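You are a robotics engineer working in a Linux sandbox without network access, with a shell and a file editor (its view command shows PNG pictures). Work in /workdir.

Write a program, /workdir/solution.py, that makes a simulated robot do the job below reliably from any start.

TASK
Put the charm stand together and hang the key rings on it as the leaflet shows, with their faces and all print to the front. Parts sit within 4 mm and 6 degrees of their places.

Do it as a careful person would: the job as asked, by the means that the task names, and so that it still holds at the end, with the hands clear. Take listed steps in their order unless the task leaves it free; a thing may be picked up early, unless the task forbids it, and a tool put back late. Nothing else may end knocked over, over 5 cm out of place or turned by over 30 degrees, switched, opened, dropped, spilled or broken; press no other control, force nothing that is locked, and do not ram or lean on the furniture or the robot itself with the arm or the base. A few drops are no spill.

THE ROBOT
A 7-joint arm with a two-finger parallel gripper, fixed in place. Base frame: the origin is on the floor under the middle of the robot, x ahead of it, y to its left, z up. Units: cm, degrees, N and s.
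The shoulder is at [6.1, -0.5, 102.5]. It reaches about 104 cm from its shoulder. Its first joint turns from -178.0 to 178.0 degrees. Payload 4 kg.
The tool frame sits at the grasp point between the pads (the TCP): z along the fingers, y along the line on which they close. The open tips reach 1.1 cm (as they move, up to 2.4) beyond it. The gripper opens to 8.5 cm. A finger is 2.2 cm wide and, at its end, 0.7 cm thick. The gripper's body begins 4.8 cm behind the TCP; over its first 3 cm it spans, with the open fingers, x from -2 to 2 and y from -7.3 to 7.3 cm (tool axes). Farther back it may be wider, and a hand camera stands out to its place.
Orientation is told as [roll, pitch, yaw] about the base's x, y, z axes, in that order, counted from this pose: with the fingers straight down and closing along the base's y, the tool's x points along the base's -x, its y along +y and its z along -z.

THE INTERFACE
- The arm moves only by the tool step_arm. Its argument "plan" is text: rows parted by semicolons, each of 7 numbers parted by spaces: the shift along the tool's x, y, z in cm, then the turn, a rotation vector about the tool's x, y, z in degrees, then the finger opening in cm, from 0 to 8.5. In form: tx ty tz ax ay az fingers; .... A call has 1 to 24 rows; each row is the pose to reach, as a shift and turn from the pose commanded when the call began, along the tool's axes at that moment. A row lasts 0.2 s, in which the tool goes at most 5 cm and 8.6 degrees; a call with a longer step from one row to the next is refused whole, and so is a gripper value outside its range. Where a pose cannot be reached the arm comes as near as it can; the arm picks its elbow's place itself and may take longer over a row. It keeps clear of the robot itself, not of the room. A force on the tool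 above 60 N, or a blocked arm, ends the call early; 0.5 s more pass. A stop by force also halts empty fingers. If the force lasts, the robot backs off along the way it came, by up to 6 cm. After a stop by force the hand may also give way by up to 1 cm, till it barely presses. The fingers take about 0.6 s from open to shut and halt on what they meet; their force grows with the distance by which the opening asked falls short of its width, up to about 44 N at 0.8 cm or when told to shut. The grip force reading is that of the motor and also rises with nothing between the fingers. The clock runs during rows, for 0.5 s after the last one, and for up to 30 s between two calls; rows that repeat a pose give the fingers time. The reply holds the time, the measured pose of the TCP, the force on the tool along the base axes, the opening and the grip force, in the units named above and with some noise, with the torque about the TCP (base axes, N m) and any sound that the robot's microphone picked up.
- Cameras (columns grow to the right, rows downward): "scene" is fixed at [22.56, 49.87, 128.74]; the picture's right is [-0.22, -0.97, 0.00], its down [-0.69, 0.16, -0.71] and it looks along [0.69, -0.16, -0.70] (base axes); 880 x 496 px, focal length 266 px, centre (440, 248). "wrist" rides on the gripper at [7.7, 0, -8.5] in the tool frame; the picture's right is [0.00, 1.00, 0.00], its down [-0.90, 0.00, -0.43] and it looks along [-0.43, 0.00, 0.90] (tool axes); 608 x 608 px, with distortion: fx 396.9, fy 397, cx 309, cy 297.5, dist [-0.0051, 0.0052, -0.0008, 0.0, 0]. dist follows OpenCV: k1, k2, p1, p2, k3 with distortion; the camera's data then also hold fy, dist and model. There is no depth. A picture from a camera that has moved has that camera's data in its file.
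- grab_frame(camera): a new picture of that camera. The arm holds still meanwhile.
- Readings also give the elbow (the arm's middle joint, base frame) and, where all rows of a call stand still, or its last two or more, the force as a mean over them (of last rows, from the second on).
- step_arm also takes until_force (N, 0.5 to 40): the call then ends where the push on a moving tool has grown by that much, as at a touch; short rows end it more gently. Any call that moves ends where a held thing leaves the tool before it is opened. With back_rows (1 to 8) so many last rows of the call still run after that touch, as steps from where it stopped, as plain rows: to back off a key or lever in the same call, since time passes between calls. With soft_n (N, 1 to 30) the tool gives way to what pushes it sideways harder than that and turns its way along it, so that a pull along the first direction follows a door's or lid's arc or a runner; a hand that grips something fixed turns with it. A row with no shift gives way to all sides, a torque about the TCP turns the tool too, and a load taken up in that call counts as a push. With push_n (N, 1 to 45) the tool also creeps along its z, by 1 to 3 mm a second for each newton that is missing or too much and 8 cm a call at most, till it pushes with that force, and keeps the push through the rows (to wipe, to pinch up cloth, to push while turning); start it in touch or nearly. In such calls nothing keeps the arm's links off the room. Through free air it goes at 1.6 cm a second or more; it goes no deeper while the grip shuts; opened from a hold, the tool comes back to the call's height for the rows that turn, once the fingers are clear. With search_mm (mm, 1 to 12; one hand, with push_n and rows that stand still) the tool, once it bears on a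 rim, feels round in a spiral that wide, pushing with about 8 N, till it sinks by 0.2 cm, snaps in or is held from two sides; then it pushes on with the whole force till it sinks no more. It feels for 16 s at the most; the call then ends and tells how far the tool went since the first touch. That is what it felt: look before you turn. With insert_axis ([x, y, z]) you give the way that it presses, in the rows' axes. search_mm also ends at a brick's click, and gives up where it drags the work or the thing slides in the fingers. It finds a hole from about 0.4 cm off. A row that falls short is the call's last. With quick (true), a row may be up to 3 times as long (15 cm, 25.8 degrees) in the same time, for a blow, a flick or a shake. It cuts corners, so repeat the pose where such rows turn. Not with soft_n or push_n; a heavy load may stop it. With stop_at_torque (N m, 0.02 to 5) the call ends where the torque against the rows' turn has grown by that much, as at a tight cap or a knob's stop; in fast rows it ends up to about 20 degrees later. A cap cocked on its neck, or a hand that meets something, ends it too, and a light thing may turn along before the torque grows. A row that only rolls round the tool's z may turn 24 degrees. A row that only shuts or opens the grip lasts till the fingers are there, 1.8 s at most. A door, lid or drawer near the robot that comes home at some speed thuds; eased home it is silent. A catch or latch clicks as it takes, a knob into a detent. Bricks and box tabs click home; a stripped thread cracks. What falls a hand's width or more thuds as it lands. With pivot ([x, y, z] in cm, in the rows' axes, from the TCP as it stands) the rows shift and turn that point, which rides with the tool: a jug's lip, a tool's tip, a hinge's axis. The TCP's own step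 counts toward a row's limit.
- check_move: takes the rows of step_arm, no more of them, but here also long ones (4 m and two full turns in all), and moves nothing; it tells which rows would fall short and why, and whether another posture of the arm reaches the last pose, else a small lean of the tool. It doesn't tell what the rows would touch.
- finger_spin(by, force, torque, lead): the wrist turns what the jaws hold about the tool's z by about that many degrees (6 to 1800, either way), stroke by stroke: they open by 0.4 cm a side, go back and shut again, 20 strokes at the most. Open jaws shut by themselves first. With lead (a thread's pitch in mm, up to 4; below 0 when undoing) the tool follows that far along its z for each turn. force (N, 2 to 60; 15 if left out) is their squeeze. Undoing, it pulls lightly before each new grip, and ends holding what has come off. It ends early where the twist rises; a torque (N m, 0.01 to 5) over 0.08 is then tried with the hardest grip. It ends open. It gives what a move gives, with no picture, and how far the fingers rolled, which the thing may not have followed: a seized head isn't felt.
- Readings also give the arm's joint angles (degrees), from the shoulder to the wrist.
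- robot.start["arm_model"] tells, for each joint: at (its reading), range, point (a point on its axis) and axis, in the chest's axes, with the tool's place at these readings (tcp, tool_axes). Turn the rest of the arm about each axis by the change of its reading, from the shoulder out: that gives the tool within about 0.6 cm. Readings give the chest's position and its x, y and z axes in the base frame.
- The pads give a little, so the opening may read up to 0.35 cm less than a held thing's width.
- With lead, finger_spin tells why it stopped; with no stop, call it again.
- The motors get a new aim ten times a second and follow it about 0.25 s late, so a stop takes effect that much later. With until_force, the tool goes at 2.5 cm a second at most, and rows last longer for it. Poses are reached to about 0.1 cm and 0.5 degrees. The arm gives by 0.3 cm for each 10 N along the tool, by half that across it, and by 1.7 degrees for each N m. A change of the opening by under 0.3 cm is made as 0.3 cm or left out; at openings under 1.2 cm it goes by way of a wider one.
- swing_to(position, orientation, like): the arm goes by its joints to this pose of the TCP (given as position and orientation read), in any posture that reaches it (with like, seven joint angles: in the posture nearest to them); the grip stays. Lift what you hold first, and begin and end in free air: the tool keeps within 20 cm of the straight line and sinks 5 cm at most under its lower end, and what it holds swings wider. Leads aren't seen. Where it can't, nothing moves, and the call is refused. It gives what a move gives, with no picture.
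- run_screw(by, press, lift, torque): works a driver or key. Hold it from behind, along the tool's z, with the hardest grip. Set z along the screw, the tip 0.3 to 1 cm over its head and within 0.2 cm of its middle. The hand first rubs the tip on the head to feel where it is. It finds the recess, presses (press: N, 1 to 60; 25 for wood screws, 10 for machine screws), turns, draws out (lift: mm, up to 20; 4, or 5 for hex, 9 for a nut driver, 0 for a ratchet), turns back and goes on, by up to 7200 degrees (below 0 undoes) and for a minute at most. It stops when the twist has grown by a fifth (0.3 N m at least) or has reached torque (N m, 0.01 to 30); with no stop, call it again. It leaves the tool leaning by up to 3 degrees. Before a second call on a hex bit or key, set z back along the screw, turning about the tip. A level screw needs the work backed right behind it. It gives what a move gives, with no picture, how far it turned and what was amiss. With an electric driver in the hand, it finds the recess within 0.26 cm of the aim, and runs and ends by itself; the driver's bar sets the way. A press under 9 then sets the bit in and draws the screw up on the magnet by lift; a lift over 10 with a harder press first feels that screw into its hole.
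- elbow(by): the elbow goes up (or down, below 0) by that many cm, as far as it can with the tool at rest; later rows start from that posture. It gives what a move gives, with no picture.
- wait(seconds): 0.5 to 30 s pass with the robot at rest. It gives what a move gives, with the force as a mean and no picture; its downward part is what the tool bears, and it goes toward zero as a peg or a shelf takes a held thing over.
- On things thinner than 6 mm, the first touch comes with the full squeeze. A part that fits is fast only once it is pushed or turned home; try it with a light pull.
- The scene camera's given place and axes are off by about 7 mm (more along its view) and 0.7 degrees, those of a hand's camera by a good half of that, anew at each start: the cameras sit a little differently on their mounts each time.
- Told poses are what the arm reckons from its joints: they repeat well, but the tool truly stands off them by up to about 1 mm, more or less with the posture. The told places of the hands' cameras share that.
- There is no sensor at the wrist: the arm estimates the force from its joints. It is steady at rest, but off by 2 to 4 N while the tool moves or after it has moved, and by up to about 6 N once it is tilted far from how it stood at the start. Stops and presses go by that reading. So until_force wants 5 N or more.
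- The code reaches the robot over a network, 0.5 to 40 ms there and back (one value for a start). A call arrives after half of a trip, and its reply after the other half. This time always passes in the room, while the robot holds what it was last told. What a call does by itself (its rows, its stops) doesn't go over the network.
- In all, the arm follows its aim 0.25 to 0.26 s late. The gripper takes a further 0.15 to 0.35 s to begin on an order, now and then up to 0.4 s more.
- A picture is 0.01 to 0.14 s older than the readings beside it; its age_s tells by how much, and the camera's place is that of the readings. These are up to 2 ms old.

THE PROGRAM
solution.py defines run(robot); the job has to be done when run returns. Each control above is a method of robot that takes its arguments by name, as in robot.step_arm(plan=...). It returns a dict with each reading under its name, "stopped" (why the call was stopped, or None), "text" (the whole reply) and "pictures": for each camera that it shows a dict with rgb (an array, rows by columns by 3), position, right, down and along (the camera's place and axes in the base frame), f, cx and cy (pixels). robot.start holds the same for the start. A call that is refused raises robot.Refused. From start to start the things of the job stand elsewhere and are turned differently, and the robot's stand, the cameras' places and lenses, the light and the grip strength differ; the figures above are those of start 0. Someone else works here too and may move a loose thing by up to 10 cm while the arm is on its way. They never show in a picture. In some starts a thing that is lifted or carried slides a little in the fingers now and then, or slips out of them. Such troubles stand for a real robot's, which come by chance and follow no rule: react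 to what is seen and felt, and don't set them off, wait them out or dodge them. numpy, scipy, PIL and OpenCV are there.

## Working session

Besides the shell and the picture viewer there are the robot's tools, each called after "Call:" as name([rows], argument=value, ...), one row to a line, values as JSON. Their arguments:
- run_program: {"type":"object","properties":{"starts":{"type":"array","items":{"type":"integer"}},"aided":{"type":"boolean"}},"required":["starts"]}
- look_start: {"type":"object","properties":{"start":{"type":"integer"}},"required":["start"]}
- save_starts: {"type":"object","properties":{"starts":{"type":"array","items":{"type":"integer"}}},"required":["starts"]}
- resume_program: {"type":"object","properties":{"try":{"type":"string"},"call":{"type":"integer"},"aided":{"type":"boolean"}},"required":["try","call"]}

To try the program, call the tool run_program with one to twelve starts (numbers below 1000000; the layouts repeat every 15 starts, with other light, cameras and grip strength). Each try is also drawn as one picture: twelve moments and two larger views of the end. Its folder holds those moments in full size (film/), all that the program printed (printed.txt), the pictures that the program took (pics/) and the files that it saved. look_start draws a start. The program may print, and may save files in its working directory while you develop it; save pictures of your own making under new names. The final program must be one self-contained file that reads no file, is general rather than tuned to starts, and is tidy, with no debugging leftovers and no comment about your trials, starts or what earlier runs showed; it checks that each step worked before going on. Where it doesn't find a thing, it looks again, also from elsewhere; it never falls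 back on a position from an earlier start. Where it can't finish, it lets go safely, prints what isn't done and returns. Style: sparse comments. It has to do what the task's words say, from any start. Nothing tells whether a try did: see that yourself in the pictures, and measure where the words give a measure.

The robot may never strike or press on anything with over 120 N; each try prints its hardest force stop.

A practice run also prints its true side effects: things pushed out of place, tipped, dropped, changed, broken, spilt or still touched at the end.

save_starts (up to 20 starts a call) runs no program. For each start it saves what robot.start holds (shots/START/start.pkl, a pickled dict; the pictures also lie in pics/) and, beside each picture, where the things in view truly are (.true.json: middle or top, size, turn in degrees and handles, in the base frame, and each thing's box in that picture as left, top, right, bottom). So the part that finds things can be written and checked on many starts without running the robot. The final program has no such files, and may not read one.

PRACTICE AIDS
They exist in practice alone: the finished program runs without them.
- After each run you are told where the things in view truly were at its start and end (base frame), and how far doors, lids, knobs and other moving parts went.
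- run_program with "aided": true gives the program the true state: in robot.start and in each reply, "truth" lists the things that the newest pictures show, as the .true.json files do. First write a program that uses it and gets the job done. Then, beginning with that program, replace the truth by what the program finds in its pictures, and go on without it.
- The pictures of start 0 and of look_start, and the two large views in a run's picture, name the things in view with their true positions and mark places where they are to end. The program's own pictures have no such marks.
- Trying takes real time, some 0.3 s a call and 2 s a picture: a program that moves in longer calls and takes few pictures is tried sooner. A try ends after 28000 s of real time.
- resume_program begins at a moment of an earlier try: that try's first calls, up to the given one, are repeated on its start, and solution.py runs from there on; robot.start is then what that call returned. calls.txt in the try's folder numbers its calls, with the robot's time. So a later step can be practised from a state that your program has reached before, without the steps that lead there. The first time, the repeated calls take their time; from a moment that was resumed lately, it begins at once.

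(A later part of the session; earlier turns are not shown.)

```bash
cd /workdir; sed -n 1,250p dev/src/f_job.py
```

```text
# ---------------------------------------------------------------- the job

LOOKOUTS = [(55, 42, 124, 35), (30, 36, 122, 25), (30, 60, 126, 42), (8, 62, 126, 42), (0, 45, 122, 32)]
DETOURS = [(0, 0, 0, 0), (9, -5, 4, 3), (-9, 4, -3, -4)]
NUDGES = steps_grid(x=np.arange(-1.5, 1.6, 0.25), y=np.arange(-1.5, 1.6, 0.25), c=np.arange(-4, 4.1))
SLIPS = steps_grid(x=(-0.1, 0, 0.1), z=np.arange(-4, 0.6, 0.1), b=np.arange(-10, 10.1))
TWISTS = steps_grid(y=np.arange(-0.9, 1.0, 0.1), b=(-2.5, 0, 2.5), c=np.arange(-30, 31, 3))
MISFITS = steps_grid(x=np.arange(-0.6, 0.7, 0.2), y=np.arange(-0.6, 0.7, 0.2), z=np.arange(0, 1.7, 0.2), b=(-4, -2, 0, 2, 4))
CHARM_COLOURS = ('orange', 'yellow', 'green', 'blue')


def lookout(azimuth, radius, height, tilt):
    return aim_eye(SHOULDER * (1, 1, 0) + heading(azimuth) * radius + Z * height, azimuth, tilt)


class Job:
    def __init__(self, robot):
        self.arm, self.world = Arm(robot), World()
        add = self.world.add
        self.base = add('base', BASE)
        self.panel_block, self.board_block = add('panel holder', PANEL_BLOCK), add('rail holder', BOARD_BLOCK)
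        self.tag_block, self.rack = add('tag holder', TAG_BLOCK), add('key ring holder', RACK)
        self.panels = [add('side panel', PANEL, T, self.panel_block) for T in PANEL_SEATS]
        self.boards = [add(name, shape, T, self.board_block) for name, shape, T in
                       zip(('rail', 'rail', 'header'), (RAIL, RAIL, HEADER), BOARD_SEATS)]
        self.tag = add('price tag', TAG, TAG_SEAT, self.tag_block)
        self.dishes = [add(colour + ' dish', DISH, colour=colour) for colour in ('pink', 'green')]
        self.charms = [add('key ring', CAT, shift(x, y, 0.4), self.rack) for x, y in RACK_SLOTS]
        self.leaflet = add('leaflet', LEAFLET)
        self.pots = [add('pot', POT, colour=colour) for colour in ('red', 'teal')]
        self.scenery = [self.leaflet, *self.pots]
        self.load = self.way = self.held = self.home = None

    # ---- seeing

    def find(self, root, plan):
        shape, rest, yaws, where = self.world.whole(root), flat(0, 0, 0), range(0, 360, 3), 1.0
        if root is self.leaflet:
            rest, yaws, where = LEAFLET_REST, range(-120, 0, 2), norm(plan.grid - SHOULDER[:2]) > 72
        elif root.colour:
            tint = plan.mean(TABLE + root.shape.P[0, 2], lambda v, uv: v.sample(uv, tinted(v, root.colour, 0.3)))
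            P = np.dstack([plan.grid, np.full(tint.shape, TABLE + 2)])
            others = self.world.solids([root])
            yaws, where = [0], (cv2.blur(tint, (11, 11)) > 0.4) & (distances(others, P, 0) > 1)
        guesses = plan.guesses(shape, rest, yaws, 6, where)
        if root in (self.rack, self.tag_block):
            guesses = [T for T in both_ways(guesses) if T[:3, 1] @ (T[:3, 3] - SHOULDER) > 0]
        if root is self.leaflet:
            guesses = [T @ shift(x) for T in guesses for x in (-3, 0, 3)]
        return best_fit(plan.views, shape, guesses, 0.5)

    def sort_charms(self, views):
        """Two key rings of each colour, told by the order of their hues."""
        hues = []
        for charm in self.charms:
            P = carry(charm.T, list(itertools.product((-1.4, -1.1, -0.8, 0.8, 1.1, 1.4), (-0.2, 0, 0.2), (2, 2.4, 2.8))))
            colours = np.concatenate([v.sample(uv)[v.open_at(uv)] for v, uv in [(v, v.project(P)) for v in views]])
            hue, strength, _ = cv2.cvtColor(colours[None] / 255, cv2.COLOR_RGB2HSV)[0].T
            hues.append(np.median((hue[strength >= np.median(strength)] + 30) % 360))
        for rank, i in enumerate(np.argsort(hues)):
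            self.charms[i].colour = CHARM_COLOURS[rank // 2]
            self.charms[i].name = self.charms[i].colour + ' key ring'
            self.charms[i].shape = BEAR if self.charms[i].colour in ('yellow', 'blue') else CAT
        print('hues', np.round(hues), [c.colour for c in self.charms])

    def overview(self, attempt):
        """Pictures of the whole table, from other places at each attempt."""
        arm, views = self.arm, []
        if self.load is None:
            arm.grip = 8.5
        spots = [lookout(*np.add(spot, DETOURS[attempt]) + (0, 0, 8 * (self.load is not None), 0)) for spot in LOOKOUTS]
        spots = [raised(T, 0) for T in spots]
        if arm.lens is not None:
            self.rise()
        for T in spots:
            self.travel(T)
            views.append(arm.picture())
        return views

    def survey(self):
        arm = self.arm
        arm.move(raised(arm.T, 116))
        arm.swing(self.perch(), arm.chain.postures(self.perch())[0])
        for attempt in range(len(DETOURS)):
            views = self.overview(attempt)
            if arm.lens is None:
                arm.mount, arm.lens = calibrate(views)
            if arm.lens is not None:
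                self.take_stock(views, [t for t in self.world.things if t.parent is None])
                if self.rack.known:
                    self.sort_charms(views)
                if all(t.known for t in self.world.things if t not in self.scenery):
                    return arm.picture()
        raise Trouble('these were not found: ' + ', '.join(t.name for t in self.world.things if not t.known))

    def take_stock(self, views, roots):
        plan = Plan(views)
        for root in roots:
            T = self.find(root, plan)
            if T is not None:
                root.local, root.lost = T, False
            print('found', root.name, None if T is None else (T[:3, 3].round(2), round(yaw_of(T), 1)))

    def seek(self):
        """Finds the things that aren't where they were."""
        for attempt in range(len(DETOURS)):
            lost = [t for t in self.world.things if t.lost]
            if lost:
                self.take_stock(self.overview(attempt), lost)
        for thing in self.world.things:
            if thing.lost:
                raise Trouble('the %s is not found' % thing.name)

    def look(self, root):
        """Updates where a thing stands, with all that it carries."""
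        view = self.arm.picture()
        others = self.world.solids([t for t in self.world.family(root) if not t.hung])
        T, fit = hunt([view], self.world.whole(root), root.T, (0.7, 0.7, 0.1, 0.1, 0.1, 2), NUDGES, others, enough=0.58)
        print('look', root.name, gap(root.T, T).round(2), round(fit.share, 2), fit.seen)
        if fit.share < 0.5:
            root.lost = True
            raise Trouble('the %s is not where it was' % root.name)
        root.local = T
        return view

    def examine(self, part, views):
        """Updates how a part sits on what carries it; False if it isn't seen there."""
        if part.hung:
            part.local = part.place @ shift(y=-0.3)
            axes, spread, steps = part.T @ shift(z=RING_Z + RING_R), (0.08, 0.4, 0.02, 0.4, 2, 8), TWISTS
        else:
            axes, spread, steps = part.T @ frame(part.shape.middle), (0.3, 0.3, 0.3, 2, 2, 2), MISFITS
        T, fit = hunt(views, part.shape, part.T, spread, steps, self.world.solids([part]), axes, 0.78)
        print('seen', part.name, (gap(part.T, T) if part.place is None else misfit(part.shape, self.base.T @ part.place, T)).round(2), round(fit.share, 2), fit.seen)
        if fit.share > 0.55 and part.place is not None:
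            part.put(T, self.base)
            if part.seated() and not part.hung:
                part.local = part.place
        return fit.share > 0.55

    def look_at_load(self, view):
        """Finds how the load sits in the fingers: it can slide and turn between the pads, mostly downwards."""
        part = self.load
        pads = view.tool @ shift(z=tip_reach(view.width) - 1)
        across = np.cross(pads[:3, 1], Z) / norm(np.cross(pads[:3, 1], Z))
        axes = frame(pads[:3, 3], np.c_[across, pads[:3, 1], np.cross(across, pads[:3, 1])])
        if part in self.boards:
            T, fit = settle([view], part.shape, view.tool @ self.held, (0.08, 0.03, 0.15, 0.2, 0.4, 0.2), axes=axes)
        else:
            slips = SLIPS if part in self.panels else SLIPS[SLIPS[:, 2] > -1.7]
            T, fit = hunt([view.unmasked()], part.shape, view.tool @ self.held, (0.08, 0.03, 0.4, 0.2, 1.5, 0.2), slips, (), axes)
        d = gap(axes, T @ inv(view.tool @ self.held) @ axes)
        print('load', d.round(2), round(fit.share, 2), fit.seen, round(self.arm.width, 2))
        if fit.share < 0.55:
            print('! load unseen')
            return
        part.local = inv(view.tool) @ T
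        if norm(d[:3]) > 0.3 or abs(d[4]) > 2.5:
            print('SLID')
            self.held = part.local

    # ---- planning

    def steps(self):
        """The leaflet's steps: the parts that may be used, and the place."""
        steps = [(self.panels, place) for place in PANEL_PLACES]
        steps += [([self.boards[i]], place) for i, place in zip((1, 0, 2), BOARD_PLACES)]
        steps += [([dish], DISH_PLACES[dish.colour]) for dish in self.dishes] + [([self.tag], TAG_PLACE)]
        return steps + [([c for c in self.charms if c.colour == colour], place) for colour, place in CHARM_PLACES]

    def best_way(self, parts, place):
        best = -np.inf, None, None
        for part in parts:
            solids = self.world.solids([part])
            for way in sorted(ways(part.shape, place), key=lambda way: way.cost):
                if best[0] < 1.5 / (1 + way.cost):
                    merit = way.merit(part.shape, part.T, self.base.T, solids)
                    best = max(best, (merit, part, way), key=lambda option: option[0])
        return best

    def prospects(self, base):
        """The merit of each step if the base stood there."""
        saved = [(t, t.parent, t.local) for t in self.world.things]
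        self.base.local, merits = base, []
        for parts, place in self.steps():
            value, part, way = self.best_way([p for p in parts if p.parent is not self.base], place)
            part.parent, part.local = self.base, place
            merits.append(value)
        for thing, parent, local in saved:
            thing.parent, thing.local = parent, local
        return np.array(merits)

    # ---- moving

    def route(self, start, goal, load=None, grasp=None):
        balls = hand_balls(max(self.arm.width, self.arm.grip))
        if load is not None:
            P = carry(load.local if grasp is None else inv(grasp), load.shape.outline)
            balls = np.r_[balls, np.c_[P, 0 * P[:, 0]]]
        return route(self.world.solids([load]), balls, start, goal)

    def ease(self, q, waypoints):
        """1 if the arm can follow the waypoints from that posture well off its limits and the things; less if not."""
        chain = self.arm.chain
        poses = path_poses(waypoints, 3)
        angles, joints = (a[len(poses) > 3:] for a in chain.follow(q, poses))
        limits = np.minimum(angles - chain.range[:, 0], chain.range[:, 1] - angles)[:, [0, 1, 2, 4, 5, 6]].min()
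        forearm = np.array([joints[:, 3] * t + joints[:, 5] * (1 - t) for t in np.linspace(0, 1, 8)])
        room = distances(self.world.solids(), forearm, 5.5).min()
        return min(1, limits / 15, room / 3, (joints[:, 3, 2].min() - 95) / 12)

    def perch(self):
        return lookout(bearing(self.arm.T[:3, 3]), 54, 126 + 8 * (self.load is not None), 36)

    def rise(self):
        """Takes the hand up above everything, by the way that is easiest on the joints."""
        arm, perch = self.arm, self.perch()
        goals = [raised(between(arm.T, perch, t), perch[2, 3] - 4) for t in (0.7, 0.4, 0.1)]
        routes = [[arm.T, *self.route(arm.T, T, self.load)] for T in [perch, *goals] if reach_margin(T) > 0]
        arm.move(*max(routes, key=lambda waypoints: min(0.5, self.ease(arm.q, waypoints)))[1:], rest=3)
        if arm.T[2, 3] < perch[2, 3] - 8:
            raise Trouble('the arm was stopped on its way up')

    def limber(self, waypoints, enough=1.0):
        """Changes the arm's posture, high above the table, if the waypoints ahead ask for it."""
        arm, perch, options = self.arm, self.perch(), []
        now = self.ease(arm.q, [arm.T, *self.route(arm.T, waypoints[0], self.load), *waypoints])
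        for hub in (perch, raised(frame(perch[:3, 3], waypoints[0][:3, :3]), 0)):
            if max([now] + [1.5 * option[0] for option in options]) < enough and reach_margin(hub) > 0:
                path = [hub, *self.route(hub, waypoints[0], self.load), *waypoints]
                options += [(self.ease(q, path), hub, q) for q in arm.chain.postures(hub)]
        options = sorted([option for option in options if option[0] > now + 0.1], key=lambda option: -option[0])
        if options:
            print('ease', round(now, 2), np.round([o[0] for o in options], 2))
            self.rise()
            any(arm.swing(hub, q) for _, hub, q in options)

    def travel(self, goal, *then):
        self.limber([goal, *then], 0.15)
        if not self.arm.move(*self.route(self.arm.T, goal, self.load), rest=3):
            raise Trouble('the arm was stopped on its way')

    # ---- the base

    def turn_base(self):
        """Slides the base round till its front is towards the robot and all its places can be reached."""
        for _ in range(6):
            slides = Slides(self.base.T, self.world.solids([self.base]))
```

```bash
cd /workdir; sed -n 250,460p dev/src/f_job.py; cat dev/src/e3_drag.py
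```

```text
            slides = Slides(self.base.T, self.world.solids([self.base]))
            goals = list(slides.goals(6))
            worth = [np.minimum(self.prospects(slides.frame(goal)), 0.6).sum() - 0.05 * i for i, goal in enumerate(goals)]
            legs = slides.legs(goals[np.argmax(worth)]) if goals else []
            print('slide', np.round(worth, 2), [len(p) for _, p in legs])
            if not legs or (abs(wrap(yaw_of(self.base.T) - yaw_of(legs[-1][1][-1]))) < 25
                            and np.minimum(self.prospects(self.base.T), 0.6).sum() > max(worth) - 0.1):
                return
            self.slide(*legs[0])

    def slide(self, grasp, path):
        arm, base = self.arm, self.base
        arm.grip = WALL_OPENING
        hover = shift(z=5) @ grasp
        self.limber([path[0] @ hover] + [T @ grasp for T in path] + [path[-1] @ hover])
        self.travel(base.T @ hover)
        self.look(base)
        entry = shift(np.sign(grasp[0, 3]) * ((WALL_OPENING - WALL) / 2 - 0.13)) @ grasp
        arm.move(base.T @ shift(z=WALL_DEPTH + 0.8) @ entry, step=2)
        self.look(base)
        arm.move(base.T @ shift(z=WALL_DEPTH + 0.5) @ entry)
        arm.move(base.T @ entry, step=0.4, until_force=10)
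        if gap(base.T, arm.T @ inv(entry))[2] < 0.3:
            arm.fingers(0)
            arm.picture()
            if abs(arm.width - WALL) < 0.4 and norm(gap(path[0], base.T)[:3]) < 1:
                print('slid', arm.move(*[T @ grasp for T in path[1:]], step=1.0, angle=3))
                base.local = arm.T @ inv(grasp)
            arm.fingers(WALL + 0.4)
        arm.move(shift(z=5) @ arm.T, step=1.5)
        self.look(base)

    # ---- the parts

    def grip(self, part, way):
        arm, planned = self.arm, part.T
        arm.grip = way.opening
        self.travel(part.T @ way.standoff)
        view = self.look(part.root)
        if norm(gap(planned, part.T)[:3]) > 1:
            raise Trouble('the %s has moved' % part.name)
        standoff, _, take, _ = way.taking(part.T)
        reached = arm.move(standoff, take, step=1.5, until_force=12)
        if reached:
            arm.fingers(0)
        if not reached or abs(arm.width - way.width) > 0.45:
            arm.fingers(way.opening)
            arm.move(standoff, step=1.5)
            if not self.examine(part, [view, arm.picture()]):
                self.lose(part)
            raise Trouble('the %s was not gripped' % part.name)
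        d = gap(np.eye(4), inv(arm.T) @ part.T @ way.take)
        print('held', d.round(2), arm.width)
        self.home = part.parent, part.local
        part.parent, part.local, part.place = arm, nudge(d * (1, 0, 1, 0, 1, 0)) @ inv(way.grasp), None
        self.load, self.held, self.way, arm.span = part, part.local, way, arm.width

    def lift(self):
        arm, part = self.arm, self.load
        goal = part.T[2, 3] + 3.5
        for _ in range(3):
            if goal - part.T[2, 3] > 0.5:
                arm.move(shift(z=goal - part.T[2, 3]) @ arm.T, step=1.0, until_force=25)
                self.look_at_load(arm.picture())

    def holding(self, T):
        """The tool's frame that brings the load to T in the base's frame."""
        return self.base.T @ T @ inv(self.load.local)

    def sight(self):
        self.look_at_load(self.look(self.base))

    def lower(self, part, way):
        """Lowers the part into its seat; where it catches, it is rocked about under a light pressure."""
        arm, place = self.arm, way.path[-1]

        def above(T):
            return gap(self.base.T @ T, part.T)[2]

        if above(way.path[2]) > -0.5:
            arm.move(self.holding(way.path[2]), step=0.7, until_force=8)
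        for T in [T for T in way.path[3:-1] if above(T) > -0.5] + [shift(z=-0.4) @ place]:
            sways, last = way.sways, np.inf
            while not arm.move(self.holding(T), step=0.4, angle=2, until_force=7, free=False):
                print('off', gap(self.base.T @ place, part.T).round(2))
                stuck, last = above(T) > last - 0.4, above(T)
                if above(place) < (way.doubt if stuck else 0.35):
                    return True
                sways = sways[1:] if stuck else way.sways
                if not sways:
                    return False
                arm.rows([self.holding(shift(z=last - 0.15) @ T @ nudge(d)) for d in sways[0]], free=False)
        print('off free', gap(self.base.T @ place, part.T).round(2))
        return True

    def hang(self, part, way):
        return all(self.arm.move(self.holding(T), step=0.8, until_force=8) for T in way.path[2:])

    def insert(self, part, way):
        return (self.hang if part in self.charms else self.lower)(part, way)

    def deliver(self, part, way):
        arm = self.arm
        self.travel(*map(self.holding, way.path))
        self.sight()
        for _ in range(3):
            arm.move(self.holding(way.path[1]), step=1.0)
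            self.sight()
            if self.insert(part, way):
                return
            print('! again')
        arm.move(self.holding(way.path[1]), step=1.0)
        raise Trouble('the %s does not go in' % part.name)

    def release(self, parent, local):
        arm, part = self.arm, self.load
        part.parent, part.local, self.load, arm.span = parent, local, None, 0
        arm.fingers(self.way.release)
        arm.move(arm.T @ shift(z=-STANDOFF), step=1.5)

    def lose(self, part):
        part.put(part.T)
        part.place, part.lost = None, True

    def assemble(self, parts, place):
        """One step of the leaflet."""
        part = next((p for p in parts if p.place is place), None)
        again = part is not None
        if again:
            _, part, way = self.best_way([part], place)
            self.grip(part, way)
            self.insert(part, way)
        else:
            if self.load is None:
                merit, part, way = self.best_way([p for p in parts if p.place is None], place)
                print('STEP', part.name, round(merit, 2), 'tilt', round(np.degrees(np.arccos(-way.grasp[2, 2]))))
                taking, setting = way.taking(part.T), way.setting(self.base.T)
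                self.limber([*taking, *self.route(taking[-1], setting[0], part, way.grasp), *setting])
                self.grip(part, way)
                self.lift()
            part, way = self.load, self.way
            self.deliver(part, way)
        part.place = place
        self.release(self.base, place)
        self.check(part, self.look(self.base))
        if not (part.hung or part.seated(0.7 if again else 0.4)):
            raise Trouble('the %s is not quite in its place' % part.name)

    def check(self, part, view):
        """Finds how a part sits in its place, if need be with a second look."""
        if not self.examine(part, [view]):
            self.travel(self.viewpoint(part))
            if not self.examine(part, [self.look(self.base)]):
                self.lose(part)
                raise Trouble('the %s is not in its place' % part.name)

    def viewpoint(self, part):
        p = carry(part.place, part.shape.middle)
        return self.base.T @ aim_eye(np.array([0.5 * p[0], -22, 0.7 * p[2] + 20]), 90, 62)

    def straighten(self, charm):
        """Two finger tips astride the peg push the ring along it to its place, which also squares it."""
        arm, place, depth = self.arm, charm.place, -0.08
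        for _ in range(7):
            arm.grip = FORK
            self.travel(self.base.T @ place @ shift(y=-3.5) @ RING_PUSH)
            self.check(charm, self.look(self.base))
            _, y, _, _, _, twist = misfit(charm.shape, place, charm.local)
            if abs(y + 0.05) < 0.23 and abs(twist) < 3.3:
                return
            depth = max(depth + 0.08, y + 0.15)
            if depth > 0.35:
                print('! rehang')
                self.assemble([charm], place)
                depth = -0.08
                continue
            print('push', round(depth, 2))
            stops = [self.base.T @ place @ shift(y=y) @ RING_PUSH for y in (-1.3, depth, depth - 0.6)]
            arm.move(stops[0], step=1.0, until_force=8)
            arm.move(stops[1], step=0.2, until_force=8)
            arm.move(stops[2], step=0.2, rest=0)
        raise Trouble('the %s does not hang square' % charm.name)

    # ---- the whole

    def persist(self, step, *args):
        """Does a step; where it goes wrong, looks for what is lost and tries again."""
        for attempts_left in range(5, -1, -1):
            self.seek()
            try:
                return step(*args)
            except Trouble as trouble:
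                print('TROUBLE', trouble)
                if self.load is not None and self.arm.width < self.arm.span - 0.5:
                    print('! DROP', self.load.name, self.load.T[:3, 3].round(1))
                    self.lose(self.load)
                    self.dropped(self.load)
                    self.load, self.arm.span = None, 0
                if not attempts_left:
                    raise

    def build(self):
        self.survey()
        self.persist(self.turn_base)
        for parts, place in self.steps():
            self.persist(self.assemble, parts, place)
            row = [c for c in self.charms if c.place is not None and c.place[2, 3] == place[2, 3]]
            for charm in sorted(row, key=lambda c: c.place[0, 3]) if len(row) == len(PEGS) else ():
                self.persist(self.straighten, charm)


# ---------------------------------------------------------------- sliding the base round
# One finger goes into a slot, the other outside the base's end.

WALL, WALL_OPENING, WALL_DEPTH = 1.82, 2.5, 0.55
WALL_GRASPS = [pinch((end * (13.5 - WALL / 2), 2.5, BASE_TOP), azimuth, 10, WALL, WALL_DEPTH)
               for end in (-1, 1) for azimuth in (90, -90)]


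class Slides:
    """The cheapest ways to slide the base to each place (yaw, x, y) of a grid round where it is."""

    def __init__(self, base, solids):
        self.solids, self.maps, self.middle = solids, {}, base[:2, 3]
        span = np.arange(-15.0, 15.1)
        self.places = np.stack(np.meshgrid(yaw_of(base) + np.arange(0, 360, 5), base[0, 3] + span, base[1, 3] + span,
                                           indexing='ij'), -1)
        feet = [carry(T, boxes[:, 0] + boxes[:, 1] * (x, y, -1)) for T, boxes in [*solids, (base, BASE.boxes)]
                for x in (-1, 1) for y in (-1, 1)]
        self.fence = ConvexHull(np.concatenate(feet)[:, :2]).equations
        self.room = self.base_room(self.places)
        self.start = (0, len(span) // 2, len(span) // 2)
        self.least = min(0.7, self.room[self.start] - 0.05)
        toll = np.array([self.toll(self.places, grasp, self.room) for grasp in WALL_GRASPS])
        node = np.arange(toll.size).reshape(toll.shape)
        links = [(node, np.roll(node, 1, 1), 1.3)] + [(node, np.roll(node, k, 0), 0) for k in (1, 2)]
        links += [(node[:, :, 1:], node[:, :, :-1], 1), (node[..., 1:], node[..., :-1], 1),
                  (node[:, :, 1:, 1:], node[:, :, :-1, :-1], 1.4), (node[:, :, 1:, :-1], node[:, :, :-1, 1:], 1.4)]
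        edges = []
        for a, b, length in links:
            both = toll.flat[a.ravel()] + toll.flat[b.ravel()]
            cost = both * length / 2 if length else both + 30
            edges.append(np.c_[a.ravel(), b.ravel(), cost][np.isfinite(cost)])
        a, b, cost = np.concatenate(edges).T
        graph = sparse.csr_matrix((cost, (a.astype(int), b.astype(int))), (toll.size, toll.size))
        cost, self.before, _ = dijkstra(graph, False, node[(slice(None), *self.start)], True, min_only=True)
        self.costs = cost.reshape(toll.shape)

    @staticmethod
    def spot(places, p):
        """Where a point of the base comes to, as x + iy."""
        return places[..., 1] + 1j * places[..., 2] + np.exp(1j * np.radians(places[..., 0])) * (p[0] + 1j * p[1])

    def distance(self, places, p):
        level = round(p[2])
        if level not in self.maps:
            grid = self.middle + np.moveaxis(np.mgrid[-45:45:0.4, -45:45:0.4], 0, -1)
            P = np.dstack([grid, np.full(grid.shape[:2], TABLE + level)])
            self.maps[level] = np.min([box_distance(P, T, boxes) for T, boxes in self.solids], 0)
            if level <= 1:
                inside = -(grid @ self.fence[:, :2].T + self.fence[:, 2]).max(2)
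                self.maps[level] = np.minimum(self.maps[level], inside + 4)
        at = (self.spot(places, p) - self.middle @ (1, 1j) + 45.2 + 45.2j) / 0.4
        return self.maps[level][at.real.astype(int).clip(0, 224), at.imag.astype(int).clip(0, 224)]

    def base_room(self, places):
        rim = [(x, y, 1) for x in np.linspace(-13.5, 13.5, 19) for y in (-8.5, 8.5)]
        rim += [(x, y, 1) for x in (-13.5, 13.5) for y in np.linspace(-7, 7, 10)]
        return np.min([self.distance(places, p) for p in rim], 0)

    def toll(self, places, grasp, room):
        """The cost of a centimetre there with that grasp; infinite where it can't be."""
        balls = [(0, y, z, r) for z, side, r in ((0.5, 1.8, 1.2), (-3, 3.5, 1.8), (-6.5, 5, 2.1)) for y in (-side, side)]
        balls += [(0, 0, -z, 4) for z in (10, 14, 18, 22)] + [(8.2, 0, -9.6, 2), (-4.9, 0, -10, 2), (5.7, 0, -15, 5)]
        hand = np.min([self.distance(places, carry(grasp, b[:3])) - b[3] for b in balls], 0)
        wrist = self.spot(places, carry(grasp, -WRIST_BACK * Z)) - SHOULDER[:2] @ (1, 1j)
        facing = self.spot(places * (1, 0, 0), grasp[:3, 0])
        free = (room > self.least) & (hand > 0.6) & (np.abs(wrist) < REACH[1] - 1)
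        free &= np.abs(np.angle(facing / wrist, deg=True)) < 140
        return np.where(free, 1 + (2 / np.maximum(np.minimum(room, hand), 0.4)) ** 2, np.inf)

    def goals(self, count):
        """Grid indices of places with the front half to the robot, from where the top can be reached."""
        radial = self.spot(self.places, (0, 0)) - SHOULDER[:2] @ (1, 1j)
        skew = wrap(self.places[..., 0] + 90 - np.angle(radial, deg=True))
        top = self.spot(self.places, (-22, 6.6)) - SHOULDER[:2] @ (1, 1j)
        cost = 0.15 * self.costs.min(0) + ((skew - 38) / 6) ** 2 + np.maximum(np.abs(top) - 62, 0) ** 2
        cost += 8 * np.maximum(2.5 - self.room, 0) + np.maximum(58 - np.abs(radial), 0) ** 2
        for _ in range(count):
            best = np.unravel_index(cost.argmin(), cost.shape)
            if np.isfinite(cost[best]):
                yield best
                d = self.places - self.places[best]
                cost[np.hypot(norm(d[..., 1:]), wrap(d[..., 0]) / 3) < 3.5] = np.inf

    def frame(self, index):
        yaw, x, y = self.places[index]
        return flat(x, y, yaw)

    def legs(self, goal):
        """For each grasp on the way to the goal: that grasp and the base's frames."""
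        nodes = [np.ravel_multi_index((self.costs[(slice(None), *goal)].argmin(), *goal), self.costs.shape)]
        while self.before[nodes[0]] >= 0:
            nodes.insert(0, self.before[nodes[0]])
        legs = []
        for mode, cells in itertools.groupby(zip(*np.unravel_index(nodes, self.costs.shape)), lambda cell: cell[0]):
            path = np.array([self.places[cell[1:]] for cell in cells])
            path[:, 0] = np.unwrap(path[:, 0], period=360)
            for _ in range(3):
                path[1:-1] = (path[:-2] + 2 * path[1:-1] + path[2:]) / 4
            if len(path) > 1:
                legs.append((WALL_GRASPS[mode], [flat(x, y, yaw) for yaw, x, y in path]))
        return legs
```

```bash
cd /workdir; cat dev/build.py dev/devtail.py dev/x9.py dev/inject.py dev/x9s.py dev/m1.py dev/replay.py dev/ends.py dev/score.py
```

```text
import sys,glob,base64
args=sys.argv[1:]
src=''.join(open(f).read() for f in sorted(glob.glob('/workdir/dev/src/*.py'),key=lambda f:f.split('/')[-1].replace('2_','z').replace('3_','zz')))
if args and args[0]!='final':
    if args[0]!='-': src+='\n'+open(args[0]).read()
    src+='\nSTATE=%r\n'%(base64.b64encode(open(args[1],'rb').read()) if len(args)>1 else None)
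    src+=open('/workdir/dev/devtail.py').read()
open('/workdir/solution.py','w').write(src)
compile(src,'s','exec')

# DEV ONLY
import pickle as _pk, time as _tm
class _Log:
    def __init__(s, r):
        if 'arm_model' not in r.start: r.start.update(_pk.loads(_b64.b64decode(STATE))['start'])
        s._r=r; s.start=r.start; s.Refused=r.Refused; s.log=[('start',{},r.start)]
    def __getattr__(s, n):
        f=getattr(s._r,n)
        def g(**k):
            r=f(**k); s.log.append((n,k,r))
            if n!='grab_frame' and n!='check_move':
                ex=[l for l in r['text'].split('\n') if not l.startswith(('mean f','joints allow','time','position','orientation','ft_','width','grasp_f','joint','elbow','chest'))]
                open('calls.log','a').write('  #%d %s%s t=%.0f p=%s w=%.2f F=%s q=%s %s'%(len(s.log)-1,n[:5],''.join(' %s=%s'%(a,b) for a,b in k.items() if a not in('plan','insert_axis','position','orientation','like','pivot')),r['time'],r['position'],r['width'],[round(x) for x in r['ft_force']],[int(a) for a in r['joint angles']] if n=='swing_to' or k.get('plan','').count(';')>9 else '',' | '.join(ex))+'\n')
            return r
        return g
_run=run
def run(robot):
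    global LOG
    LOG=_Log(robot)
    try: _run(LOG)
    finally: _pk.dump(LOG.log,open('log.pkl','wb'))
def print(*a):
    t=' '.join(str(x) for x in a); open('calls.log','a').write(t+'\n')
np.set_printoptions(suppress=True,linewidth=200,legacy='1.25')
import base64 as _b64
def save(job,name):
    th=job.world.things; ix=lambda t: None if t is None else (th.index(t) if t in th else 'arm')
    a=job.arm
    st=dict(things=[(t.name,t.local,ix(t.parent),t.colour) for t in th],places=[t.place for t in th],arm=(a.mount,a.lens,a.bias,a.cast,a.grip),load=ix(job.load),extra=getattr(job,'extra',None),start={k:v for k,v in LOG.start.items() if k in('arm_model',)})
    _pk.dump(st,open(name+'.pkl','wb')); print('SAVED',name,'at call',len(LOG.log)-1)
def restore(job,st=None):
    st=st or _pk.loads(_b64.b64decode(STATE)); th=job.world.things; a=job.arm
    while len(th)<len(st['things']): job.world.add('pot',POT)
    ob=lambda i: None if i is None else (a if i=='arm' else th[i])
    for t,(n,l,p,c) in zip(th,st['things']): t.name,t.local,t.parent,t.colour=n,l,ob(p),c
    PL=[p for _,p in CHARM_PLACES]+PANEL_PLACES+BOARD_PLACES+list(DISH_PLACES.values())+[TAG_PLACE]
    for t,p in zip(th,st.get('places',[t.local if t.parent is job.base else None for t in th])): t.place=None if p is None else min(PL,key=lambda q:np.abs(q-p).sum())
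    for c in job.charms: c.shape=BEAR if c.colour in('yellow','blue') else CAT
    a.mount,a.lens,a.bias,a.cast,a.grip=st['arm']; job.load=ob(st['load']); job.extra=st['extra']
def spots(j,p):
    out=[]
    for az,tilt,d in itertools.product(range(-45,46,15),(-5,10,25,40),(32,26)):
        T=aim((0,0,0),bearing(p)+az,tilt+25); eye=p-d*carry(T,LENS[:3,:3]@(0,-.2,.98))
        T=aim_eye(eye,bearing(p)+az,tilt+25)
        if reach_margin(T)>1 and clearance(j.world.solids(),hand_balls(8.5),[T])[0]>3:
            P=p+np.array([(x,y,1) for x in(-5,0,5) for y in(-5,0,5)])
            seen=1-np.any([blocked(eye,P,U,b) for U,b in j.world.solids()],0).mean()
            out.append([seen-abs(az)/500-tilt/300,(eye-p)/d,T])
    ch=[]
    for _ in range(3):
        ch.append(max(out,key=lambda o:o[0]+min([.5]+[norm(o[1]-c[1]) for c in ch])))
    return [c[2] for c in ch]

class Skip(Exception): pass
def dropped(j,part):
    j.load=None; j.arm.span=0; p=carry(part.T,part.shape.middle)*(1,1,0)+Z*(TABLE+1); part.local=None; part.lost=False
    j.arm.fingers(8.5); j.arm.move(j.arm.T@shift(z=-6),shift(z=8)@j.arm.T@shift(z=-6))
    for T in sorted(spots(j,p),key=lambda T:bearing(T[:3,3])): 
        try: j.limber([T]); j.travel(T); j.arm.picture()
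        except Trouble: print('! spot')
    j.extra=(j.world.things.index(part),p); save(j,f'd{j.k}'); raise Skip()
Job.dropped=dropped
def run(robot):
    j=Job(robot)
    try:
        j.survey(); j.persist(j.turn_base)
        for j.k,(parts,place) in enumerate(j.steps()):
            try: j.persist(j.assemble,[p for p in parts if p.known],place)
            except Skip:
                if j.k<4: return
            if j.k in (11,15):
                for c in sorted([c for c in j.charms if c.hung and (c.shape is CAT)==(j.k==11)],key=lambda c:c.place[0,3]): j.persist(j.straighten,c)
        j.arm.grip=8.5; j.rise(); print('DONE')
    except Trouble as e:
        print('TROUBLE end',e)
    finally: save(j,'end'); robot.grab_frame(camera='scene')
# DEV: drops the load once for chosen carries, a few rows after the lift
def inject(j,which,rows=(5,24),seed=0):
    rng=np.random.default_rng(seed+int(abs(j.base.T[0,3]*10))); real=LOG._r.step_arm; st=dict(load=None,left=None,done=set())
    class R:
        def __getattr__(s,n): return getattr(LOG,n)
        def step_arm(s,plan,**o):
            if j.load is not st['load']:
                st['load']=j.load; st['left']=None
                if j.load is not None and j.k not in st['done'] and which(j.k): st['done'].add(j.k); st['left']=int(rng.integers(*rows))
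            R_=plan.split('; ')
            if st['left'] is not None:
                if st['left']<len(R_):
                    k=min(st['left'],19); st['left']=None; w='%.2f'%min(8.5,j.arm.span+1.0)
                    R_=R_[:k]+[' '.join(r.split()[:6]+[w]) for r in (R_[k:]+R_[-1:]*4)[:4]]
                    LOG.step_arm(plan='; '.join(R_)); print('! INJECT',j.load.name)
                    return LOG.step_arm(plan='0 0 0 0 0 0 0')
                st['left']-=len(R_)
            return LOG.step_arm(plan=plan,**o)
    j.arm.robot=R()
# DEV: drops the load once for chosen carries, a few rows after the lift
def inject(j,which,rows=(5,24),seed=0):
    rng=np.random.default_rng(seed+int(abs(j.base.T[0,3]*10))); real=LOG._r.step_arm; st=dict(load=None,left=None,done=set())
    class R:
        def __getattr__(s,n): return getattr(LOG,n)
        def step_arm(s,plan,**o):
            if j.load is not st['load']:
                st['load']=j.load; st['left']=None
                if j.load is not None and j.k not in st['done'] and which(j.k): st['done'].add(j.k); st['left']=int(rng.integers(*rows))
            R_=plan.split('; ')
            if st['left'] is not None:
                if st['left']<len(R_):
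                    k=min(st['left'],19); st['left']=None; w='%.2f'%min(8.5,j.arm.span+1.0)
                    R_=R_[:k]+[' '.join(r.split()[:6]+[w]) for r in (R_[k:]+R_[-1:]*4)[:4]]
                    LOG.step_arm(plan='; '.join(R_)); print('! INJECT',j.load.name)
                    return LOG.step_arm(plan='0 0 0 0 0 0 0')
                st['left']-=len(R_)
            return LOG.step_arm(plan=plan,**o)
    j.arm.robot=R()
def spots(j,p):
    out=[]
    for az,tilt,d in itertools.product(range(-45,46,15),(-5,10,25,40),(32,26)):
        T=aim((0,0,0),bearing(p)+az,tilt+25); eye=p-d*carry(T,LENS[:3,:3]@(0,-.2,.98))
        T=aim_eye(eye,bearing(p)+az,tilt+25)
        if reach_margin(T)>1 and clearance(j.world.solids(),hand_balls(8.5),[T])[0]>3:
            P=p+np.array([(x,y,1) for x in(-5,0,5) for y in(-5,0,5)])
            seen=1-np.any([blocked(eye,P,U,b) for U,b in j.world.solids()],0).mean()
            out.append([seen-abs(az)/500-tilt/300,(eye-p)/d,T])
    ch=[]
    for _ in range(3):
        ch.append(max(out,key=lambda o:o[0]+min([.5]+[norm(o[1]-c[1]) for c in ch])))
    return [c[2] for c in ch]

class Skip(Exception): pass
def dropped(j,part):
    j.load=None; j.arm.span=0; p=carry(part.T,part.shape.middle)*(1,1,0)+Z*(TABLE+1); part.local=None; part.lost=False
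    j.arm.fingers(8.5); j.arm.move(j.arm.T@shift(z=-6),shift(z=8)@j.arm.T@shift(z=-6))
    for T in sorted(spots(j,p),key=lambda T:bearing(T[:3,3])): 
        try: j.limber([T]); j.travel(T); j.arm.picture()
        except Trouble: print('! spot')
    j.extra=(j.world.things.index(part),p); save(j,f'd{j.k}'); raise Skip()
Job.dropped=dropped
def run(robot):
    j=Job(robot)
    try:
        j.survey(); j.persist(j.turn_base); inject(j,lambda k:k>=5,(5,30))
        for j.k,(parts,place) in enumerate(j.steps()):
            try: j.persist(j.assemble,[p for p in parts if p.known],place)
            except Skip:
                if j.k<4: return
            if j.k in (11,15):
                for c in sorted([c for c in j.charms if c.hung and (c.shape is CAT)==(j.k==11)],key=lambda c:c.place[0,3]): j.persist(j.straighten,c)
        j.arm.grip=8.5; j.rise(); print('DONE')
    except Trouble as e:
        print('TROUBLE end',e)
    finally: save(j,'end'); robot.grab_frame(camera='scene')
import sys,pickle,glob,json,time
sys.path.insert(0,'/workdir/dev')
for _f in sorted(glob.glob('/workdir/dev/src/*.py'),key=lambda f:f.split('/')[-1].replace('2_','z').replace('3_','zz')): exec(compile(open(_f).read(),_f,'exec'))
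np.set_printoptions(suppress=True,linewidth=200)
from PIL import Image
def load(run,i,mount=None): return View(pickle.load(open(f'/workdir/runs/{run}/v{i}.pkl','rb'))['pictures']['wrist'],np.eye(4),8.5,mount)
def edge_offsets(items,shape,reach=2.5):
    rows={}
    for v,T,others in items:
        i,found,n,w,_=find_edges(v,shape,T,reach,others)
        if not len(i): continue
        f=lambda d:((v.project(carry(T,shape.P[i]+d))-found)*n).sum(1)
        r=f(0); J=np.stack([(f(e*1e-3)-r)*1e3 for e in np.eye(3)],1)
        for k,e in enumerate(shape.edge[i]): rows.setdefault(e,[]).append((*J[k],r[k],w[k]))
    for e in sorted(rows):
        a=np.array(rows[e]); J,r,w0=a[:,:3],a[:,3],a[:,4]; d=np.zeros(3)
        if w0.sum()<3: continue
        for s in (2,1,.7,.5,.5):
            w=w0/(1+((r+J@d)/s)**2)**2; H=J.T@(J*w[:,None])+np.eye(3)*30; d=-np.linalg.solve(H,J.T@(w*r))
        P=shape.P[shape.edge==e]; sd=np.sqrt(np.diag(np.linalg.inv(H)))
        print(e,'mid',P.mean(0).round(2),'dir',shape.T[shape.edge==e][0].round(1),'->',(P.mean(0)+d).round(3),'sd',sd.round(2),int(w.sum()))
def draw(v,items,scale=2,crop=None,found=False):
    im=cv2.resize(v.rgb,None,fx=scale,fy=scale,interpolation=cv2.INTER_CUBIC)
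    for shape,T,*o in items:
        i,fo,n,w,_=find_edges(v,shape,T,2.5,o[0] if o else ())
        uv=v.project(carry(T,shape.P[i]))
        for p,q,ww in zip(uv,fo,w):
            p=(p+.5)*scale-.5
            cv2.circle(im,(int(round(p[0])),int(round(p[1]))),1 if scale>1.4 else 0,(0,255,0) if ww>0 else (255,0,255),-1)
    if crop is not None:
        uv=np.concatenate([v.project(carry(T,s.P)) for s,T,*o in items]); lo=np.clip(uv.min(0)-crop,0,607)*scale; hi=np.clip(uv.max(0)+crop,0,608)*scale
        im=im[int(lo[1]):int(hi[1]),int(lo[0]):int(hi[0])]
    return im
def tile(ims,out='/workdir/pics/a.png',cols=2):
    h=max(i.shape[0] for i in ims); w=max(i.shape[1] for i in ims)
    ims=[np.pad(i,((0,h-i.shape[0]),(0,w-i.shape[1]),(0,0))) for i in ims]
    while len(ims)%cols: ims.append(ims[0]*0)
    Image.fromarray(np.vstack([np.hstack(ims[i:i+cols]) for i in range(0,len(ims),cols)])).save(out)
def small(v,n,label=None):
    im=cv2.resize(getattr(v,'rgb',v),(n,n),interpolation=cv2.INTER_AREA)
    if label is not None: cv2.putText(im,str(label),(3,15),0,.5,(255,255,0))
    return im
def getlog(run): return pickle.load(open(glob.glob(f'/workdir/runs/{run}*/log.pkl')[0],'rb'))
def logviews(run,mount=None,lens=None):
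    L=getlog(run); out={}; last=L[0][2]
    for i,(n,k,r) in enumerate(L):
        if n=='grab_frame' and k['camera']=='wrist':
            v=View(r['pictures']['wrist'],tool_frame(last),last['width'],mount); v.truth=r.get('truth'); out[i]=v
            if lens is not None: v.tool=v.cam@inv(lens); v.remount(mount)
        elif 'position' in r: last=r
    return out
class Dummy:
    def __init__(s,run): s.start=getlog(run)[0][2]
def getjob(run,name):
    j=Job(Dummy(run)); d={}; src=open('/workdir/dev/devtail.py').read(); exec(src[src.index('def restore'):],globals())
    restore(j,pickle.load(open(glob.glob(f'/workdir/runs/{run}*/{name}.pkl')[0],'rb')))
    return j,logviews(run,j.arm.mount,j.arm.lens)
RUNS={0:'005_start0',1:'005_start1/.',14:'007_start14',**{i:f'006_start{i}' for i in range(2,14)}}
RUNS[1]='005_start1'
def truth(i):
    T={}
    for c in ['scene','wrist']:
        for t in json.load(open(f'/workdir/shots/{i}/pics/000_{c}.true.json'))['things']: T[(t['name'],tuple(t['centre']))]=t
    return list(T.values())
def ortho(v,T,U,W,ur,wr,s=40,O=(0,0,0)):
    u=np.arange(ur[0],ur[1],1/s); w=np.arange(wr[1],wr[0],-1/s)
    uv=v.project(carry(T,np.array(O)+u[None,:,None]*U+w[:,None,None]*W)).astype(np.float32)
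    im=cv2.remap(v.rgb,uv[...,0],uv[...,1],cv2.INTER_CUBIC).copy()
    for a in np.arange(np.ceil(ur[0]),ur[1],1):
        for b in np.arange(np.ceil(wr[0]),wr[1],1):
            cv2.circle(im,(int(round((a-ur[0])*s)),int(round((wr[1]-b)*s))),1,(0,255,255),-1)
        cv2.putText(im,'%g'%a,(int((a-ur[0])*s)-5,im.shape[0]-3),0,.35,(0,255,0))
    for b in np.arange(np.ceil(wr[0]),wr[1],1): cv2.putText(im,'%g'%b,(0,int((wr[1]-b)*s)+4),0,.35,(0,255,0))
    return im
def layout(i):
    j=Job(Dummy(RUNS[i]))
    for t,l in zip(j.world.things,pickle.load(open(f'/workdir/dev/world{i}.pkl','rb'))): t.local=l
    for c,k in zip(j.charms,'orange orange green green yellow blue yellow blue'.split()): c.colour=k
    return j
def closest(j,part,balls,poses):
    best=(9,)
    for t in j.world.things:
        if t is part or not t.known: continue
        for k,T in enumerate(poses):
            d=box_distance(carry(T,balls[:,:3]),t.T,t.shape.boxes)-balls[:,3]; i=d.argmin()
            if d[i]<best[0]: best=(d[i].round(2),t.name,k,balls[i].round(1).tolist())
    return best
def why(j,part,way):
    tk,st=way_poses(way,part.T,j.base.T)
    return 'reach %.1f %.1f'%(min(map(reach_margin,tk)),min(map(reach_margin,st))),closest(j,part,hand_balls(way.opening)[PAD_BALLS:],tk),closest(j,part,hand_balls(way.width+.4)[PAD_BALLS:],st),closest(j,part,hand_balls(way.opening)[:PAD_BALLS],tk)[:2],closest(j,part,hand_balls(way.width+.4)[:PAD_BALLS],st)[:2]
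tilt_of=lambda T: round(np.degrees(np.arccos(-T[2,2])))
def track(run,lo=0,hi=9999):
    L=getlog(run); C=tool_frame(L[0][2])
    for i,(n,k,r) in enumerate(L[1:],1):
        if 'position' not in r: continue
        T=tool_frame(r)
        if n=='step_arm':
            rows=np.array([list(map(float,x.split())) for x in k['plan'].split(';')]); C=C@nudge(rows[-1][:6])
            d=gap(C,T)
            if lo<=i<=hi: print(i,len(rows),(C[:3,:3]@d[:3]).round(2),(C[:3,:3]@d[3:]).round(2),np.round(r['joint angles']).astype(int),r['stopped'] or '')
        if n!='step_arm' or r['stopped'] or 'push_n' in k or 'reach' in r['text']: C=T

def draw2(v,items,s=1):
    im=cv2.resize(v.rgb,None,fx=s,fy=s,interpolation=cv2.INTER_AREA if s<1 else cv2.INTER_CUBIC)
    for shape,T,*o in items:
        i,fo,n,w,_=find_edges(v,shape,T,2.5,o[0] if o else ()); uv=v.project(carry(T,shape.P[i])); m=np.abs(((uv-fo)*n).sum(1))
        for p,ww,mm in zip(uv,w,m): cv2.circle(im,tuple(np.rint((p+.5)*s-.5).astype(int).tolist()),1 if s>.9 else 0,(0,255,0) if ww>0 and mm<1.5 else (255,0,0) if ww>0 else (255,0,255),-1)
    return im
# replays a run's own solution.py against its log; records in-hand looks -> dev/data/<run>_loads.pkl
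import sys,pickle,os,tempfile
import numpy as np
def replay(run,hook):
    d='/workdir/runs/'+run; L=pickle.load(open(d+'/log.pkl','rb')); g={}
    exec(compile(open(d+'/solution.py').read(),'sol','exec'),g)
    class R:
        start=L[0][2]; Refused=RuntimeError; i=0
        def __getattr__(s,n):
            def f(**k):
                R.i+=1; assert L[R.i][0]==n,(R.i,n,L[R.i][0]); return L[R.i][2]
            return f
    os.chdir(tempfile.mkdtemp()); g['save']=lambda *a:None; g['print']=lambda *a:None
    hook(g,R,L)
    try: g['_run'](R())
    except Exception as e: print(run,'ended',R.i,repr(e)[:80])
if __name__=='__main__':
    for run in sys.argv[1:]:
        out=[]
        def hook(g,R,L):
            f=g['Job'].look_at_load
            def w(s,view):
                p=s.load; shape=[k for k in ('PANEL','RAIL','HEADER','TAG','DISH','CAT','BEAR') if g[k] is p.shape][0]
                first=not out or out[-1]['id']!=id(p)
                e=dict(run=run,i=R.i,id=id(p),shape=shape,held=s.held if first else out[-1]['held'],pic=L[R.i][2]['pictures']['wrist'],told=s.arm.told,width=view.width,mount=view.mount,tool=view.tool,truth=L[R.i][2].get('truth'))
                out.append(e); f(s,view); e['got']=p.local
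            g['Job'].look_at_load=w
        replay(run,hook); os.makedirs('/workdir/dev/data',exist_ok=True); pickle.dump(out,open(f'/workdir/dev/data/{run}_loads.pkl','wb')); print(run,len(out))
# summary of run folders: python3 dev/ends.py 019
import sys,glob,re
for d in sorted(glob.glob(f'/workdir/runs/{sys.argv[1]}*'),key=lambda s:int(s.split('start')[1])):
    L=open(d+'/calls.log').read().split('\n'); step=''; out=[]; offs=0
    for l in L:
        l=re.sub(' +',' ',l)
        if l.startswith('STEP'): step=l[5:].split()[0]+str(sum(x.startswith('STEP') for x in out)); out.append('STEP'); offs=0
        if l.startswith('off'):
            offs+=1
            if offs in(4,8,12): out.append(f'{step}: {offs} offs {l}')
        if l.startswith(('SLID','TROUBLE','!')) or 'False' in l or 'out of reach' in l or 'thud' in l or 'sound' in l or ('stopped' in l and 'as much' not in l): out.append(f'{step}: {prev if l.startswith(("SLID","TROUBLE")) else ""} {l[:220]}')
        if l.startswith('look'):
            v=[float(x) for x in re.findall(r'-?\d+\.?\d*',l)]
            if abs(v[0])+abs(v[1])>.7 or v[6]<.6: out.append(f'{step}: {l}')
        if l.startswith('seen'):
            v=[float(x) for x in re.findall(r'-?\d+\.?\d*',l)]
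            if ('key' not in l and (max(map(abs,v[:3]))>.25 or max(map(abs,v[3:6]))>3)) or v[6]<.62: out.append(f'{step}: {l}')
        prev=l
    print('==',d.split('/')[-1],out.count('STEP'),'steps',sum(l.startswith('push') for l in L),'pushes','DONE' in L,re.findall(r't=\d+',' '.join(L))[-1]); print('\n'.join('   '+x for x in out if x!='STEP'))
# true end offsets in the base's frame (aided runs): python3 dev/score.py 021 [-v]
exec(open('/workdir/dev/m1.py').read())
PL=[('panel',P@shift(z=10.95)) for P in PANEL_PLACES]+[('rail',P@shift(0,-1.35,1.6)) for P in BOARD_PLACES[:2]]+[('header',BOARD_PLACES[2]@shift(z=3.9))]
PL+=[(c+' clay',P@shift(z=1.1)) for c,P in DISH_PLACES.items()]+[('price tag',TAG_PLACE@shift(z=2.1))]+[(c+(' cat' if i<4 else ' bear'),P@shift(z=2.93)) for i,(c,P) in enumerate(CHARM_PLACES)]
def offsets(truth):
    b=[t for t in truth if 'base' in t['name']][0]; out=[]
    yaw=b['yaw']; ps=[t['centre'] for t in truth if 'panel' in t['name']]
    if len(ps)==2:
        d=np.subtract(*ps); y2=np.degrees(np.arctan2(d[1],d[0])); y2=yaw+(y2-yaw+90)%180-90
        if abs(y2-yaw)<1: yaw=(yaw+y2)/2
    B=flat(*b['centre'][:2],yaw)
    for n,P in PL:
        c=[t for t in truth if n in t['name']]
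        if not c: out.append((n,None)); continue
        t=min(c,key=lambda t:norm(carry(inv(B),t['centre'])-P[:3,3]))
        out.append((n,np.r_[carry(inv(B),t['centre'])-P[:3,3],0 if 'clay' in n else wrap(t['yaw']-yaw),t['tilt']]))
    return out
if __name__=='__main__':
  for d in sorted(glob.glob(f'/workdir/runs/{sys.argv[1]}*'),key=lambda s:int(s.split('start')[1])):
    L=pickle.load(open(d+'/log.pkl','rb')); print(d.split('/')[-1])
    sc=[i for i,(n,k,r) in enumerate(L) if n=='grab_frame' and k['camera']=='scene']
    for i in (sc if '-a' in sys.argv else sc[-1:]):
        print('  ',i,'; '.join('%s %s'%(n,'?' if e is None else ' '.join('%.2g'%v for v in e.round(2))) for k,(n,e) in enumerate(offsets(L[i][2]['truth'])) if (e is None or ('-v' in sys.argv and k>7) or norm(e[:3])>.3 or abs(e[3:]).max()>3.5) and (e is None or norm(e[:3])<4 or i==sc[-1])))
```

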